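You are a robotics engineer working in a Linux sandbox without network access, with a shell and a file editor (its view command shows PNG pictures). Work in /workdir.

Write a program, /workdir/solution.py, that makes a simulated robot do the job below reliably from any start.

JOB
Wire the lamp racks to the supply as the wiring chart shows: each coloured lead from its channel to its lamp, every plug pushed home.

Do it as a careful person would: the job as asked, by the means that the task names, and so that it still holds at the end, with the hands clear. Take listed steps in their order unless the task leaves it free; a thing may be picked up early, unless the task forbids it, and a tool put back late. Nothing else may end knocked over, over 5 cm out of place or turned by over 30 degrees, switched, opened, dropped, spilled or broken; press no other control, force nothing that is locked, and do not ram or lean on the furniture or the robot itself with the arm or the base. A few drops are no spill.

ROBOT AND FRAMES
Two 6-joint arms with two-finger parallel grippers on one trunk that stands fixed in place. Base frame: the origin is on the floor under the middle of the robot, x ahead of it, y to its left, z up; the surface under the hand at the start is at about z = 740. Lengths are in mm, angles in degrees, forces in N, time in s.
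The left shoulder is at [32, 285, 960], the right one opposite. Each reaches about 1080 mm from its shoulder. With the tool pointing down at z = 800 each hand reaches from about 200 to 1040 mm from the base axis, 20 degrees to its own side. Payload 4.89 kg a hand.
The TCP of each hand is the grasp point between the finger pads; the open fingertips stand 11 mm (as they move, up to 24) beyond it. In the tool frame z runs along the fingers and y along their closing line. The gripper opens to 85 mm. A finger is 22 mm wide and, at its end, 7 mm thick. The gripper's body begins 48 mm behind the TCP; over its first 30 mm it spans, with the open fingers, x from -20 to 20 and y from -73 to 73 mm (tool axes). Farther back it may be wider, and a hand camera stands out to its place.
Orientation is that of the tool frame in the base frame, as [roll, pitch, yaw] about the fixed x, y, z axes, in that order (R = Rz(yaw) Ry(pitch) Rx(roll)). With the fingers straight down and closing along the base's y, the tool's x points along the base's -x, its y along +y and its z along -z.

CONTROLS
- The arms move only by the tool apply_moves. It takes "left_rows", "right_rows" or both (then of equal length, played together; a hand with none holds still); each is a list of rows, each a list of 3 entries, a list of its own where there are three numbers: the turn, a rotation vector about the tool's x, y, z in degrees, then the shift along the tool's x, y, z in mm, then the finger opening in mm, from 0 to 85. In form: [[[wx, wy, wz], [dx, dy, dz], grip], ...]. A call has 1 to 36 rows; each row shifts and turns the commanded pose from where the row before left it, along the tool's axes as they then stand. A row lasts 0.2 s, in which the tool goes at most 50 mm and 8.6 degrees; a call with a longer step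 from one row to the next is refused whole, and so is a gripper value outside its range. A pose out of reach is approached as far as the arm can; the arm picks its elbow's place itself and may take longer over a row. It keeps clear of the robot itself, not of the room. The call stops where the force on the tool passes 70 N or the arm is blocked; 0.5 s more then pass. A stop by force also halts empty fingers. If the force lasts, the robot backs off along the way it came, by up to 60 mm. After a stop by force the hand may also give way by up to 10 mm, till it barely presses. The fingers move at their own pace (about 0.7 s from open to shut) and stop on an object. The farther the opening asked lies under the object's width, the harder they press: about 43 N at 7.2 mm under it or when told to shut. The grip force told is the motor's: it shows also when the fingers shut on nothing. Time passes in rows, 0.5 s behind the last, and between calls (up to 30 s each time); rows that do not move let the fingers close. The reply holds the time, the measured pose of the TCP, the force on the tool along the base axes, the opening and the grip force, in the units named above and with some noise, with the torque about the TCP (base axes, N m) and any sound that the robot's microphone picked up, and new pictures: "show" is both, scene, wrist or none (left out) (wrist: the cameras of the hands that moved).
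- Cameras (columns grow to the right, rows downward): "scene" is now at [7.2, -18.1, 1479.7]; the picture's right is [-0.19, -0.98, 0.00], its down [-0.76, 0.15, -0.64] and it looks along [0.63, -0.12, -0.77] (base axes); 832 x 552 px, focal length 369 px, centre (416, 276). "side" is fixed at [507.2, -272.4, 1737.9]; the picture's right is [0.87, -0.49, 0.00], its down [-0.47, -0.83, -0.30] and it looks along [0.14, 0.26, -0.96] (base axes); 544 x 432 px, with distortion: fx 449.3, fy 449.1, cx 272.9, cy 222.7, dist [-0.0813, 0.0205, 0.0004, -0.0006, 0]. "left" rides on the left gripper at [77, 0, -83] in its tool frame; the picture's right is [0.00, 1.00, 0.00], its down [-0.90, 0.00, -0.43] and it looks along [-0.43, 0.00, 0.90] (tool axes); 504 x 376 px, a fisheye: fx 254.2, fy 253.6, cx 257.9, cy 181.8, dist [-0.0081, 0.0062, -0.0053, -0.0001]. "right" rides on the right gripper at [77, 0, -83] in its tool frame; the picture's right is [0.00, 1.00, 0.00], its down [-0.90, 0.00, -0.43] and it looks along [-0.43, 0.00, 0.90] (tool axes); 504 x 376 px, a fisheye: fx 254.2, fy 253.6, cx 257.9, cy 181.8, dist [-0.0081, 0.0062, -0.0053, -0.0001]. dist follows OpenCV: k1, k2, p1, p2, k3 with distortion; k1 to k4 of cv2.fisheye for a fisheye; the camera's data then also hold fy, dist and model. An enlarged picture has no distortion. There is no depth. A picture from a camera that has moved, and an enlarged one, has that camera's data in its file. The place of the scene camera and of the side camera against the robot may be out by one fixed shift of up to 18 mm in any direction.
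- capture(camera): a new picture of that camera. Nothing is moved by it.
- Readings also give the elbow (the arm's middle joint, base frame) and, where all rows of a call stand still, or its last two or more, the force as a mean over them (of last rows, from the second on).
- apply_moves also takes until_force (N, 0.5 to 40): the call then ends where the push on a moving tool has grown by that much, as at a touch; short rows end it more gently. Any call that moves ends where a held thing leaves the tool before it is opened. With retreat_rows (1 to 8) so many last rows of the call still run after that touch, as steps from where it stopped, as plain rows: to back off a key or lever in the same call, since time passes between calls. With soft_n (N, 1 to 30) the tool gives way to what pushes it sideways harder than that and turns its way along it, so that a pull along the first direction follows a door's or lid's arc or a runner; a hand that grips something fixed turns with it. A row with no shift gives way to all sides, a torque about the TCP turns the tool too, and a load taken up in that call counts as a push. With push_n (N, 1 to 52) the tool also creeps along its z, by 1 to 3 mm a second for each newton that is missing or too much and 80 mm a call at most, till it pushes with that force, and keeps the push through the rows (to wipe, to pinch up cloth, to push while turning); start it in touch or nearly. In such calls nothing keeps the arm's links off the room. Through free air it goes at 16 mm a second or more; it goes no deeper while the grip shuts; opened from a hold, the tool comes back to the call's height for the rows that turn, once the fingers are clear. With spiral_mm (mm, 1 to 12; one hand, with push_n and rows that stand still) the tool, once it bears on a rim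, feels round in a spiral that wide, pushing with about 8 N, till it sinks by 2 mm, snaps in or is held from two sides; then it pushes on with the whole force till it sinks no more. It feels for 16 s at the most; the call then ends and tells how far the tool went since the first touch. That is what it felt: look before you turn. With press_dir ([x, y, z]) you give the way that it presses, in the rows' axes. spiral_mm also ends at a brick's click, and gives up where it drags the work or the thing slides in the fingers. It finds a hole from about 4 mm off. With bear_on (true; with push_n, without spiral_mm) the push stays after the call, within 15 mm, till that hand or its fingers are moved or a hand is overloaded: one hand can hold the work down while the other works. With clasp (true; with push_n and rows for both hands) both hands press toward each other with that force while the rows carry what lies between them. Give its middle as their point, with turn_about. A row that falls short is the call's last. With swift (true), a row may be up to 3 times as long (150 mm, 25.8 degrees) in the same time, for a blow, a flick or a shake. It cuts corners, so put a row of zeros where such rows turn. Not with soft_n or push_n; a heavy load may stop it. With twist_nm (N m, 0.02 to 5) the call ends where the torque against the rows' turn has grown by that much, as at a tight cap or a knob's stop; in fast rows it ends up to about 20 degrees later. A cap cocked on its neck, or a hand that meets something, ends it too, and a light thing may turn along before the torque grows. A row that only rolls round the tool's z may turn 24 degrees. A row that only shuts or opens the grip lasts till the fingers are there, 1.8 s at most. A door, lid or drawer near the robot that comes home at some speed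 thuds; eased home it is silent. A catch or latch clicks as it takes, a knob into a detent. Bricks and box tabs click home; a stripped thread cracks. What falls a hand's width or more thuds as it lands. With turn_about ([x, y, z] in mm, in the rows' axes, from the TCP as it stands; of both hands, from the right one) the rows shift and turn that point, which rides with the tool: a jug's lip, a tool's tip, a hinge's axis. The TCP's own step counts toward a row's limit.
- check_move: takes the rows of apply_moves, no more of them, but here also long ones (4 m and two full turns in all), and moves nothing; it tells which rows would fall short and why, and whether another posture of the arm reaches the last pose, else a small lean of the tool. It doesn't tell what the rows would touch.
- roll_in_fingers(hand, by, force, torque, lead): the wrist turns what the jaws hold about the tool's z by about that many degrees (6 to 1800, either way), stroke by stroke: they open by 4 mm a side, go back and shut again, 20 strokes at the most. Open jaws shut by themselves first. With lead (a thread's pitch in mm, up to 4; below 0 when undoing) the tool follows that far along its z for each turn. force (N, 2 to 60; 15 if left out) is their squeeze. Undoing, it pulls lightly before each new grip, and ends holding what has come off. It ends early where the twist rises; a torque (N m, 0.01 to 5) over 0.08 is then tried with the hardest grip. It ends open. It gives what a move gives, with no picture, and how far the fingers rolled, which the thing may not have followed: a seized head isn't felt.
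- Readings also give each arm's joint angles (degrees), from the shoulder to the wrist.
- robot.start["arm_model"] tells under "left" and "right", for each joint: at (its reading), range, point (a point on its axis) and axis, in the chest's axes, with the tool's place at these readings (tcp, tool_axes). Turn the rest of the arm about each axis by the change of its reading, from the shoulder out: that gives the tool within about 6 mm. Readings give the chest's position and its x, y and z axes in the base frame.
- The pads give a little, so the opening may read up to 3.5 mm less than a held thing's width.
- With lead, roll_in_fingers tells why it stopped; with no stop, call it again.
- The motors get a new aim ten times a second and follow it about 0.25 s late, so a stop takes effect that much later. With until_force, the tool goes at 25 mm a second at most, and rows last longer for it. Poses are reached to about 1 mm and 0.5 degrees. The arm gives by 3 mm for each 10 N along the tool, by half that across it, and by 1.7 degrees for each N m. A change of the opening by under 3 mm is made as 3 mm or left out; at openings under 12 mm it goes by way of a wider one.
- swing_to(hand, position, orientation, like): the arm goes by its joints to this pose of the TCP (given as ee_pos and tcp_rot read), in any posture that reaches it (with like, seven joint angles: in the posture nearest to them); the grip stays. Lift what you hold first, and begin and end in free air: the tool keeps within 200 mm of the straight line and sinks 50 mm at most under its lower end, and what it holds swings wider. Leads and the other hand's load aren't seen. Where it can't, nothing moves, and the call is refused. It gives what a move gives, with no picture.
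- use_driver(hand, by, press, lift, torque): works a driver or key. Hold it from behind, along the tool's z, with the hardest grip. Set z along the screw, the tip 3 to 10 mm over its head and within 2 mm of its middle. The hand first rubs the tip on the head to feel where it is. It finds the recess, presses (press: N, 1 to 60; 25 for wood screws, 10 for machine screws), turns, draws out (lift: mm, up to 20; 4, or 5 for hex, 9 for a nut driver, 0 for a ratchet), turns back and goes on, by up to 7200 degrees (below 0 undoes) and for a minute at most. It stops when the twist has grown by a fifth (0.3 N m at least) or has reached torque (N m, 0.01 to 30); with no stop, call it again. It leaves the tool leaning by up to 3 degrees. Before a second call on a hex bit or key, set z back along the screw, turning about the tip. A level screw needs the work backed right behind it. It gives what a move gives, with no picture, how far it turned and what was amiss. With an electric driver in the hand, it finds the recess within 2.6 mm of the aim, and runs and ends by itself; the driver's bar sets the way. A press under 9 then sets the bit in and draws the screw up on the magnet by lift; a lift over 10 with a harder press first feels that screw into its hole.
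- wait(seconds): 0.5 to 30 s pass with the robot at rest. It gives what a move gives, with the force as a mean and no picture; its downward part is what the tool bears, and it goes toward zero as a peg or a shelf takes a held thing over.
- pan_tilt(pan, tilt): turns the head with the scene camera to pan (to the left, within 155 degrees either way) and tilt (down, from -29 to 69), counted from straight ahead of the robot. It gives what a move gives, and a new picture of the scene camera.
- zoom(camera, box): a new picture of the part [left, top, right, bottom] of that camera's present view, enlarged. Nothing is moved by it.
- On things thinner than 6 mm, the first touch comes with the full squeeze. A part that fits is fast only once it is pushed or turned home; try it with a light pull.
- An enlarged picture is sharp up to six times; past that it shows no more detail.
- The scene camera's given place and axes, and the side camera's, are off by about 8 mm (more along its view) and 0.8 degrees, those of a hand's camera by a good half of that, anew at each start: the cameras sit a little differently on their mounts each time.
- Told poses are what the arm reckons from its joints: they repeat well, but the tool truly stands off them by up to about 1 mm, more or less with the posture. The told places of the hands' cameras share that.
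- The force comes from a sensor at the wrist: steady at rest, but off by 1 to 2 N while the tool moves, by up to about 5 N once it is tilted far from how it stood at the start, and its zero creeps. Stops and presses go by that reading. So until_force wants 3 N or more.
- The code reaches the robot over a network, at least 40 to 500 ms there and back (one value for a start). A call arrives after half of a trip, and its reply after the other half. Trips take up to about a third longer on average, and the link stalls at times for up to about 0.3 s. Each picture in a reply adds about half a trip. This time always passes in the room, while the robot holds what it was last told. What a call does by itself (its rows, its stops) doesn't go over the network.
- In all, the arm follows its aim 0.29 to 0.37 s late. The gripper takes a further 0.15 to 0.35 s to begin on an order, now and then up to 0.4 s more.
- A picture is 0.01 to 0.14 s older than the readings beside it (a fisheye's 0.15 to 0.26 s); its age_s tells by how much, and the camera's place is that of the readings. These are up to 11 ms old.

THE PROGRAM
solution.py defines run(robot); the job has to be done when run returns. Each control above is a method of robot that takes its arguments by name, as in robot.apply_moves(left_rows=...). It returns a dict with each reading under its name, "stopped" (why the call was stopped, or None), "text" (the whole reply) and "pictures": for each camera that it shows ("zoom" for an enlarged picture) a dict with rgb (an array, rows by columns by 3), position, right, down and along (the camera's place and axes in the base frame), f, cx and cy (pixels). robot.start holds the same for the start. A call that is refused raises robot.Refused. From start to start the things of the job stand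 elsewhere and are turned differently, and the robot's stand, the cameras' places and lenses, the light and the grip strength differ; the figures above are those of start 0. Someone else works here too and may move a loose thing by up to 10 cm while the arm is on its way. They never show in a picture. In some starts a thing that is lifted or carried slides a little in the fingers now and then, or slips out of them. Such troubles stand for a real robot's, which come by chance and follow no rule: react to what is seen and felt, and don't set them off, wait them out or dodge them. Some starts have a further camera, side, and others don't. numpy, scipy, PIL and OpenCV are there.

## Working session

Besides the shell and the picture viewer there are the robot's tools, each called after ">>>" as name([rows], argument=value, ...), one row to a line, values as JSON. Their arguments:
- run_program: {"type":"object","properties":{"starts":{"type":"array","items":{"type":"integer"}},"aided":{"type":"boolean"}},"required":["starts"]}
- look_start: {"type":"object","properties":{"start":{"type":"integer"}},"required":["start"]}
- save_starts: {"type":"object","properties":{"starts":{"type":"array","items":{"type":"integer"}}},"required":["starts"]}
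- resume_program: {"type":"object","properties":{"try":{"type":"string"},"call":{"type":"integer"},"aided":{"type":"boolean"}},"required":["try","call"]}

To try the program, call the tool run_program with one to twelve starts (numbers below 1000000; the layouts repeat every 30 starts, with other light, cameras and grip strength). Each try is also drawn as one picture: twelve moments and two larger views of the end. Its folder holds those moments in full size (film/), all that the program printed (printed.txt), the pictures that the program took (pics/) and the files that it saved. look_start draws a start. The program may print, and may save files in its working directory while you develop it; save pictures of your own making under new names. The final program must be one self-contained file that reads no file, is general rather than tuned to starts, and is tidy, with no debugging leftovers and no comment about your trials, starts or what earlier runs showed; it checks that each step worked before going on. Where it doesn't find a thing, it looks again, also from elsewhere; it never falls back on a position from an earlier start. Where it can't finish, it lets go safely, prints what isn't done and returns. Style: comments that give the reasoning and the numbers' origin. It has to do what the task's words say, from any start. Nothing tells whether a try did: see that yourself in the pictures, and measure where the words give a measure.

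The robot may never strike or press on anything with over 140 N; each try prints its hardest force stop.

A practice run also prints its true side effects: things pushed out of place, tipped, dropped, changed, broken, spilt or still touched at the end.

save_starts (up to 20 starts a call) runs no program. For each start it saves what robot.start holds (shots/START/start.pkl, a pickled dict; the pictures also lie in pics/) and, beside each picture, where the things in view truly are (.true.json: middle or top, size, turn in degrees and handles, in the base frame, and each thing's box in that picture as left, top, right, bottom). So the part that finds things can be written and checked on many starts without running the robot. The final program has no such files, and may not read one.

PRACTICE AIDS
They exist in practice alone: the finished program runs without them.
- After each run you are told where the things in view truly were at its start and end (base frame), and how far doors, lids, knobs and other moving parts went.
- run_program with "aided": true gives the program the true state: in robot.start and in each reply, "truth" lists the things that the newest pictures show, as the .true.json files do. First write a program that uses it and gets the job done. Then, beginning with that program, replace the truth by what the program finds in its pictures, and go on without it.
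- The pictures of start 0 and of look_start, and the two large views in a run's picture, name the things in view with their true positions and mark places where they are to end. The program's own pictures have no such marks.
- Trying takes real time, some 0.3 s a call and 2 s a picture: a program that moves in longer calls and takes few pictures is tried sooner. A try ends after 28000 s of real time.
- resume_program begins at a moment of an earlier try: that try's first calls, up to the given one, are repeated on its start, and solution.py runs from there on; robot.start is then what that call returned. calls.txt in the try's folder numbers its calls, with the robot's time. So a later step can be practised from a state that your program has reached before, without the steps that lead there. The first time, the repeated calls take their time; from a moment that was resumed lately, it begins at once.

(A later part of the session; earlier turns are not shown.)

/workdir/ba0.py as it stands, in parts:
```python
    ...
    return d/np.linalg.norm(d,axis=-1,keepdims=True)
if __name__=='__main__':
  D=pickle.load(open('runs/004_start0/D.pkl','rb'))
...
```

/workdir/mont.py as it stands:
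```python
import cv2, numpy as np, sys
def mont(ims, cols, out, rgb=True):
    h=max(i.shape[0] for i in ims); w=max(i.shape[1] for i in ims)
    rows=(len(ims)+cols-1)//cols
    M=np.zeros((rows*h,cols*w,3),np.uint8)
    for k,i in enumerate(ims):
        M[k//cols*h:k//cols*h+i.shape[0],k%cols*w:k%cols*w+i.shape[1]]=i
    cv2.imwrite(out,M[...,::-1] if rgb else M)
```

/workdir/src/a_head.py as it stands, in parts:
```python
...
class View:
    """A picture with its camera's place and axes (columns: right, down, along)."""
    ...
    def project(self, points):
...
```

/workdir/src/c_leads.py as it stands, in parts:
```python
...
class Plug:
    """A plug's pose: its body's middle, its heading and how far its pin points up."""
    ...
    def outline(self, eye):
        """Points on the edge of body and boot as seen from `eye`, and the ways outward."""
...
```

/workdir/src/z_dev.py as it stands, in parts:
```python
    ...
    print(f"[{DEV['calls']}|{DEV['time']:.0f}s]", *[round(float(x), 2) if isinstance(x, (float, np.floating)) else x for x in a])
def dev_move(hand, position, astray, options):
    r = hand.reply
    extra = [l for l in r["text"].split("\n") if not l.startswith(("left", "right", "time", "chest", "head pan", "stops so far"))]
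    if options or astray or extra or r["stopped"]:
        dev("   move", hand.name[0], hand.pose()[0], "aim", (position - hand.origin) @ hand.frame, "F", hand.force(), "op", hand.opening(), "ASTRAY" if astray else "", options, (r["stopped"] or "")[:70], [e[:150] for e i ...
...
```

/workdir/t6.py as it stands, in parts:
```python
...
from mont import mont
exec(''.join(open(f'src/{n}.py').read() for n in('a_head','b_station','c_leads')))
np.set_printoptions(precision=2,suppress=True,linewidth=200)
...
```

View /workdir/runs/010_start0/film.png

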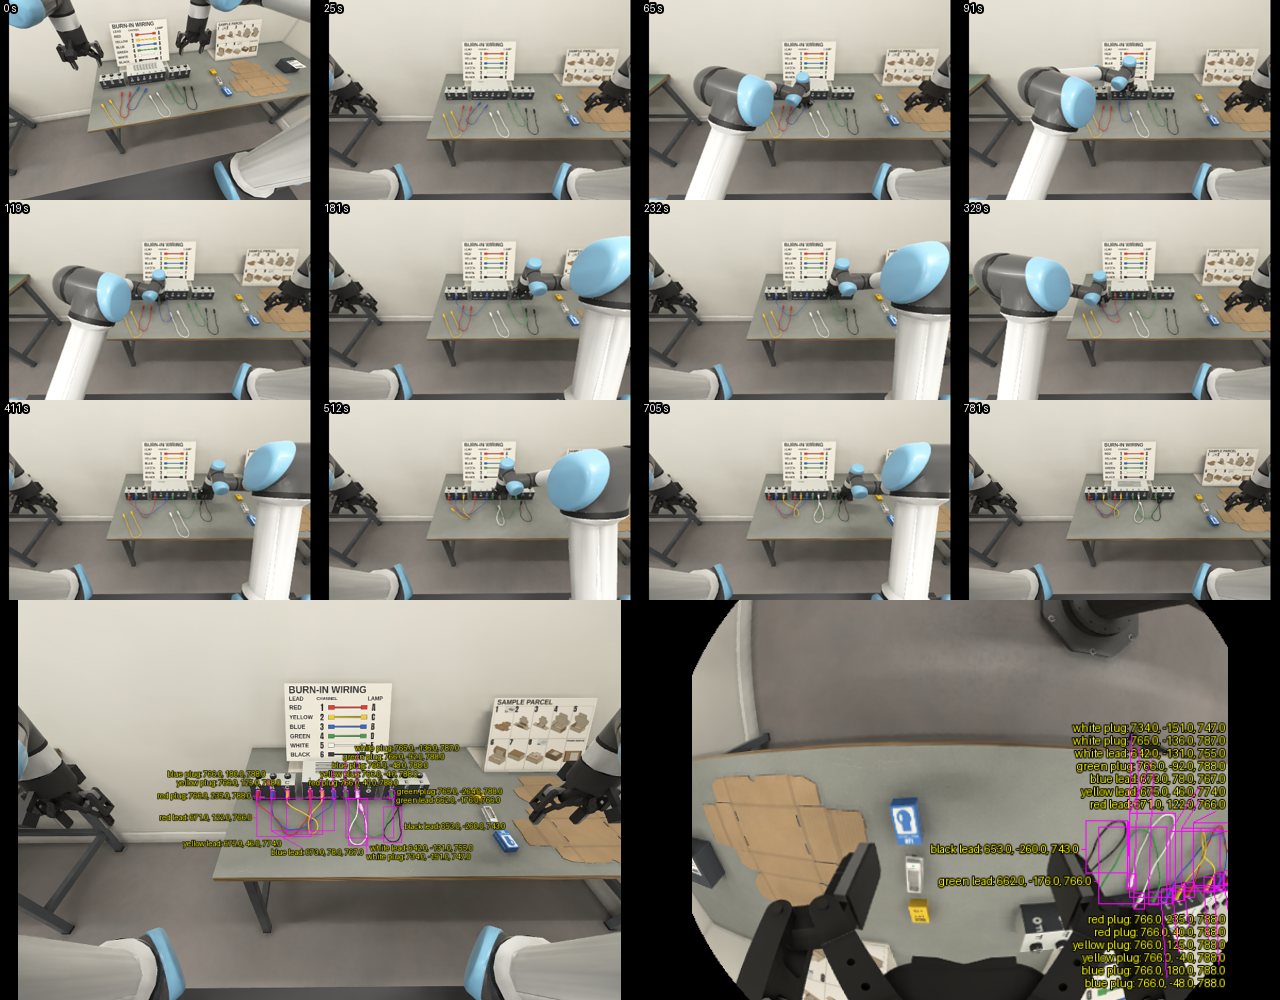

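```bash
cd /workdir && grep -v "{}  \['stops so far" runs/010_start0/printed.txt | sed "s/\['stops so far[^]]*\]//; s/stopped in row/st/; s/the force on the tool changed by as mu.*c //; s/'until_force': //" | cut -c1-170 | tail -n +151 | grep -E "=====|grip |pushed \[.*(True|False)|False|hole|close|81 N|70 N" | head -70; grep -n "force.*passe\|over 70\|blocked" runs/010_start0/printed.txt | head -5 | cut -c1-250
cat > show.py <<'E'
import pickle,sys,glob,os
from mont import mont
exec(''.join(l for n in('a_head','b_station','c_leads') for l in open(f'src/{n}.py') if not l.rstrip().endswith('# dev')))
def load(run):
    V=pickle.load(open(run+'/views.pkl','rb'))
    for d in V:
        f=f"{run}/pics/{d['call']:03d}_zoom.png"
        if os.path.exists(f):
            d['view']=View(dict(d['meta'],rgb=cv2.imread(f)[...,::-1]),d['position'],d['axes'])
    return [d for d in V if 'view' in d]
def draw(d,size=None):
    v=d['view']; im=v.rgb.copy()
    if d.get('plug'):
        p=Plug(**d['plug'])
        for u in v.project(p.outline(v.position)[0]): cv2.circle(im,tuple(np.int32(np.round(u))),1,(0,255,255),-1)
    if size: im=cv2.resize(im,(size,size),interpolation=cv2.INTER_AREA)
    cv2.putText(im,f"{d['call']} {d.get('tag','')}",(4,16),0,.55,(255,255,0),2)
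    return im
if __name__=='__main__':
    run=sorted(glob.glob('runs/'+sys.argv[1]+'*'))[-1]; V=load(run); sel=sys.argv[2]
    lo,hi=(int(sys.argv[3]),int(sys.argv[4])) if len(sys.argv)>4 else (0,9999)
    V=[d for d in V if (sel=='all' or d.get('tag') in sel.split(',')) and lo<=d['call']<=hi][:24]
    n=len(V); cols=4 if n<=8 else 5 if n<=15 else 6; size=min(504,1800//cols)
    mont([draw(d,size) for d in V],min(cols,n),'v/a.png'); print(run,n)
E
python3 show.py 010 over 130 420
```

```text
[164|315s] ===== red A
[167|321s] close [-64.4 205.3   6.5] 18.71 -0.0 1.0 1.0 clutter 0.0
[174|334s] grip 0.21 12.9 [-0.2  0.   1.4] [-0.2  0.5  0.1]
[179|347s] hole [ 0.   0.4 -1. ] 0.93
[181|355s] pushed [-14.6   0.5   0.6] True [-3.8 -0.   1.3]
[192|370s] ===== black E
[195|377s] close [-119.8 -312.3    6.5] -8.81 0.02 1.0 1.0 clutter 0.0
[202|390s] grip 0.48 12.9 [-0.4  0.1  1.6] [ 0.1  0.1 -0.4]
[207|403s] hole [ 0.  -0.2 -0.3] 0.94
[209|411s] pushed [-13.1  -0.4   0.3] True [-3.2  2.2 -0.5]
[219|426s]   option black 6 [ -37. -238.] 158 0.84 clutter 6.0 False 2763
[219|426s] ===== yellow C
[222|432s] close [-161.1  321.3    6.5] 26.64 -0.01 1.0 1.0 clutter 0.0
[229|445s] grip 0.41 12.9 [-0.2  0.1  1.4] [0.7 0.2 0.1]
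[234|460s] hole [ 0.   0.3 -0.9] 0.93
[236|468s] pushed [-13.8   0.2   0.6] True [-3.1  0.6  0.1]
[246|482s]   option black 6 [ -37.2 -237.8] 158 0.81 clutter 6.0 False 2763
[246|482s] ===== white 5
[249|488s] close [-147.9   -0.3    6.5] 16.33 -0.02 1.0 1.0 clutter 0.0
[256|502s] grip 0.58 12.9 [-0.1 -0.6  1.5] [ 0.2 -0.1  0.1]
[261|515s] hole [ 0.   0.3 -0.8] 0.93
[263|522s] pushed [-13.8   0.1   0.8] True [-3.6 -0.2  1.2]
[273|537s]   option white F [-51.5 -77.2] 14 1.0 clutter 0.0 False 2797
[273|537s]   option black 6 [ -37.2 -237.8] 158 0.8 clutter 6.0 False 2763
[273|537s] ===== yellow 2
[276|544s] close [-102.7  270.7    6.5] 49.48 -0.01 1.0 1.0 clutter 100.0
[283|557s] grip 0.61 12.9 [ 0.4 -0.6  1.4] [1.9 0.1 0.9]
[288|574s] hole [ 0.   0.3 -0.5] 0.93
[290|581s] pushed [-18.    0.3   0.1] True [-3.8  0.8  0.5]
[298|593s]   option white F [-51.8 -77.2] 14 0.99 clutter 0.0 False 2797
[298|593s]   option black 6 [ -36.8 -237.2] 158 0.79 clutter 3.0 False 2762
[298|593s] ===== black 6
[301|602s] close [ -36.4 -239.     6.5] -21.71 0.03 0.8 0.89 clutter 85.0
[307|616s] grip 41.08 0.0 [-1.2 -3.  43.3] [-10.9  -5.6  13.7]
[313|625s]   option white F [-52.2 -77.5] 16 1.0 clutter 0.0 False 2798
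[313|625s]   option black 6 [ -33.5 -239. ] -20 0.8 clutter 3.0 False 2759
[313|625s] ===== black 6
[316|629s] close [ -19.3 -251.     6.5] 0.6 -0.0 0.83 0.39 clutter 161.0
[322|639s] grip 13.18 12.6 [ 0.3 -0.  14. ] [ 0.7  0.8 -0.4]
[327|644s] hole [ 0.   0.3 -0.3] 0.95
[329|650s] pushed [ -21.4 -137.5  -38.2] False [ 1.  -2.3 -0.8]
[337|660s]   option white F [-51.2 -77.2] 14 1.0 clutter 0.0 False 2797
[337|660s]   option black 6 [ -28.8 -237.8] -22 0.78 clutter 8.0 False 2754
[337|660s] ===== black 6
[340|665s] close [ -16.4 -251.3    6.5] -2.98 0.0 0.78 0.42 clutter 202.0
[346|675s] grip 13.48 12.6 [-0.5  1.7 14.6] [ 1.6  3.  -0.5]
[351|679s] hole [ 0.   0.5 -0.1] 0.95
[353|685s] pushed [ -17.9 -137.5  -40.1] False [-0.2 -2.8 -1.3]
[361|695s]   option white F [-50.8 -77.2] 14 1.0 clutter 0.0 False 2796
[361|695s]   option black 6 [ -27.  -237.5] -22 0.81 clutter 5.0 False 2752
[361|695s] ===== black 6
[364|699s] close [ -18.1 -250.5    6.5] -0.11 0.01 0.78 0.26 clutter 216.0
[370|710s] grip 13.28 12.9 [-0.7  0.  13.4] [-0.   1.9  0.3]
[375|714s] hole [ 0.   0.3 -0.3] 0.95
[377|721s] pushed [ -23.2 -102.1  -27.2] False [ 0.2 -4.  -0.1]
[385|732s]   option white F [-46.  -79.5] 12 1.0 clutter 0.0 False 2791
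[385|732s] ===== white F
[388|737s] close [-47.3 -80.    6.5] 12.51 -0.04 0.99 1.0 clutter 45.0
[394|747s] grip 34.48 0.0 [-1.   4.6 35.9] [-6.4 12.3 11.3]
[400|756s]   option white F [-45.  -79.8] 10 1.0 clutter 0.0 False 2790
[400|756s] ===== white F
[403|760s] close [-46.1 -80.1   6.5] 11.37 -0.03 1.0 1.0 clutter 40.0
[409|770s] grip 35.78 0.0 [-0.6  4.4 37.2] [-2.3 15.4 10.3]
291:[328|648s]    move r [ -28.9 -247.4   42.2] aim [ -34.7 -110.5   80.4] F [ 0.2 -5.3 -1.8] op 12.9 ASTRAY {} stopped in row 9 (right hand): the force on the tool passed its limit  ['stops so far: 1, the hardest at 79 N']
322:[352|683s]    move r [ -26.2 -247.1   40.9] aim [ -35.5 -107.8   81.1] F [ 0.7 -5.1 -2.2] op 12.6 ASTRAY {} stopped in row 9 (right hand): the force on the tool passed its limit  ['stops so far: 2, the hardest at 79 N']
353:[376|719s]    move r [ -31.6 -211.7   52.4] aim [ -35.5 -110.3   79.9] F [-0.9 -5.6  0.3] op 8.9 ASTRAY {} stopped in row 18 (right hand): the force on the tool passed its limit ['heard: pop', 'stops so far: 3, the hardest at 81 N']
runs/010_start0 5
```

View /workdir/v/a.png

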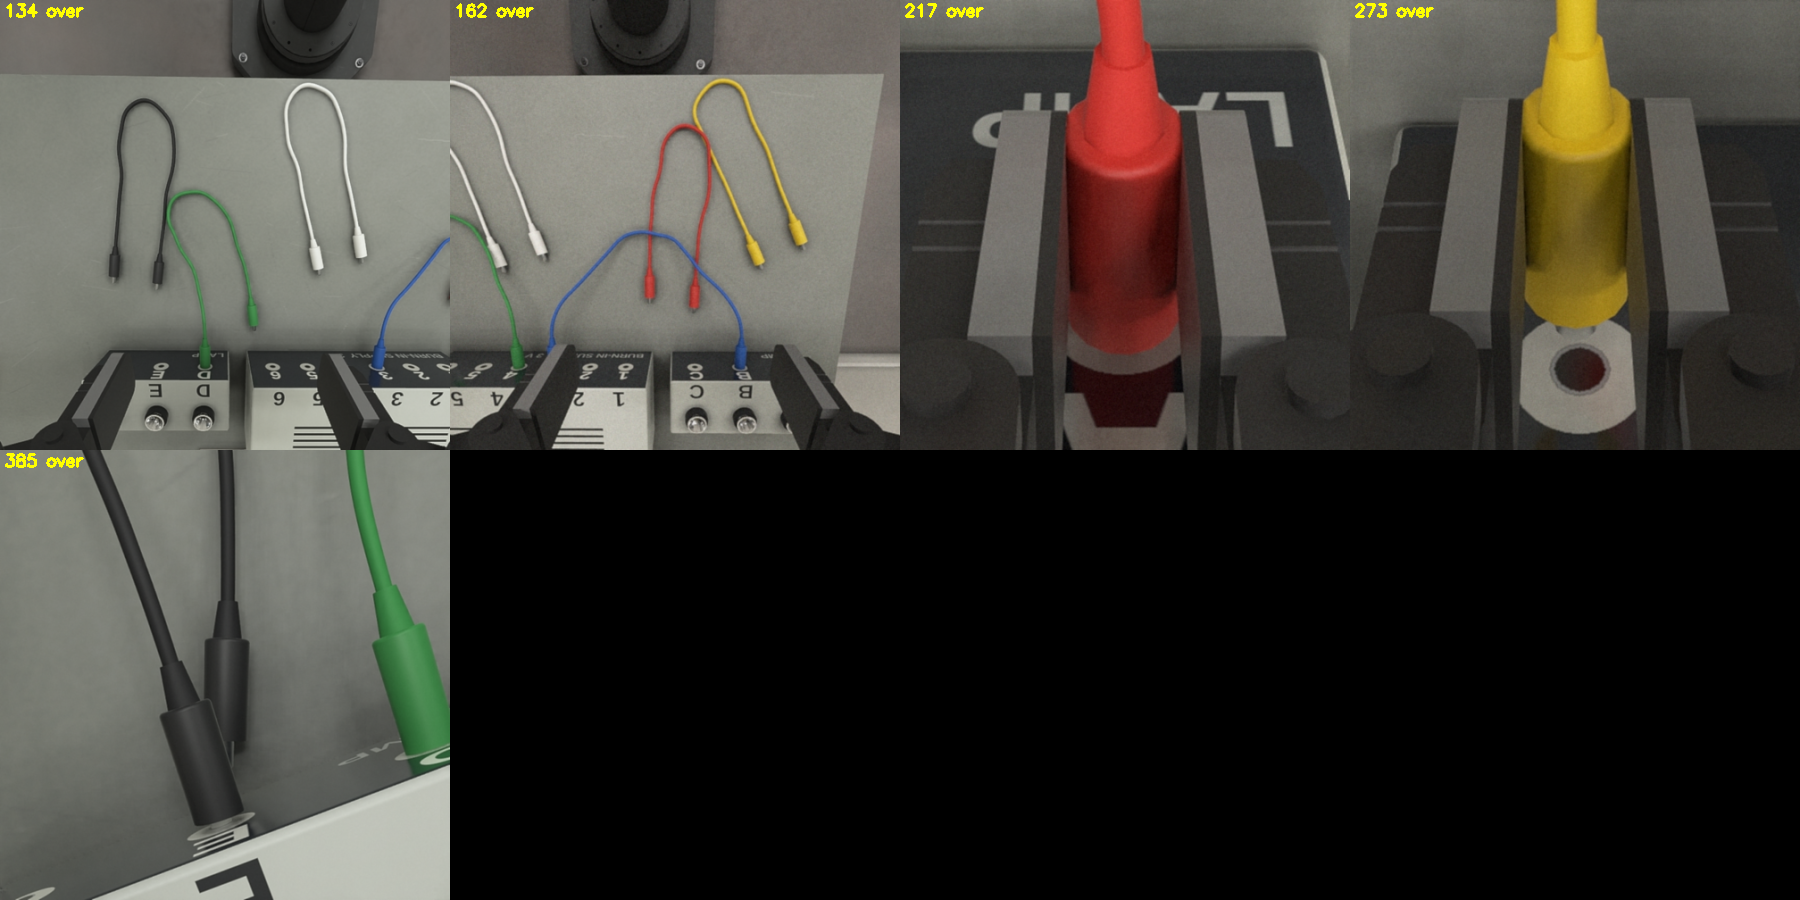

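```bash
cd /workdir && python3 - <<'E'
s=open('show.py').read()
s=s.replace('''    for d in V:
        f=f"{run}/pics/{d['call']:03d}_zoom.png"
        if os.path.exists(f):
            d['view']''','''    F=sorted(glob.glob(run+'/pics/*_zoom.png'),key=lambda f:int(os.path.basename(f).split('_')[0]))
    F=[f for f in F if abs(json.load(open(f[:-3]+'json'))['position'][2]-1480)>80]
    if len(F)!=len(V): print('pics',len(F),'views',len(V))
    for d,f in zip(V,F):
        if True:
            d['view']''').replace('import pickle,','import json,pickle,')
open('show.py','w').write(s)
E
ls runs/010_start0/pics/*zoom.png | wc -l; python3 show.py 010 over 50 300
```

```text
111
runs/010_start0 19
```

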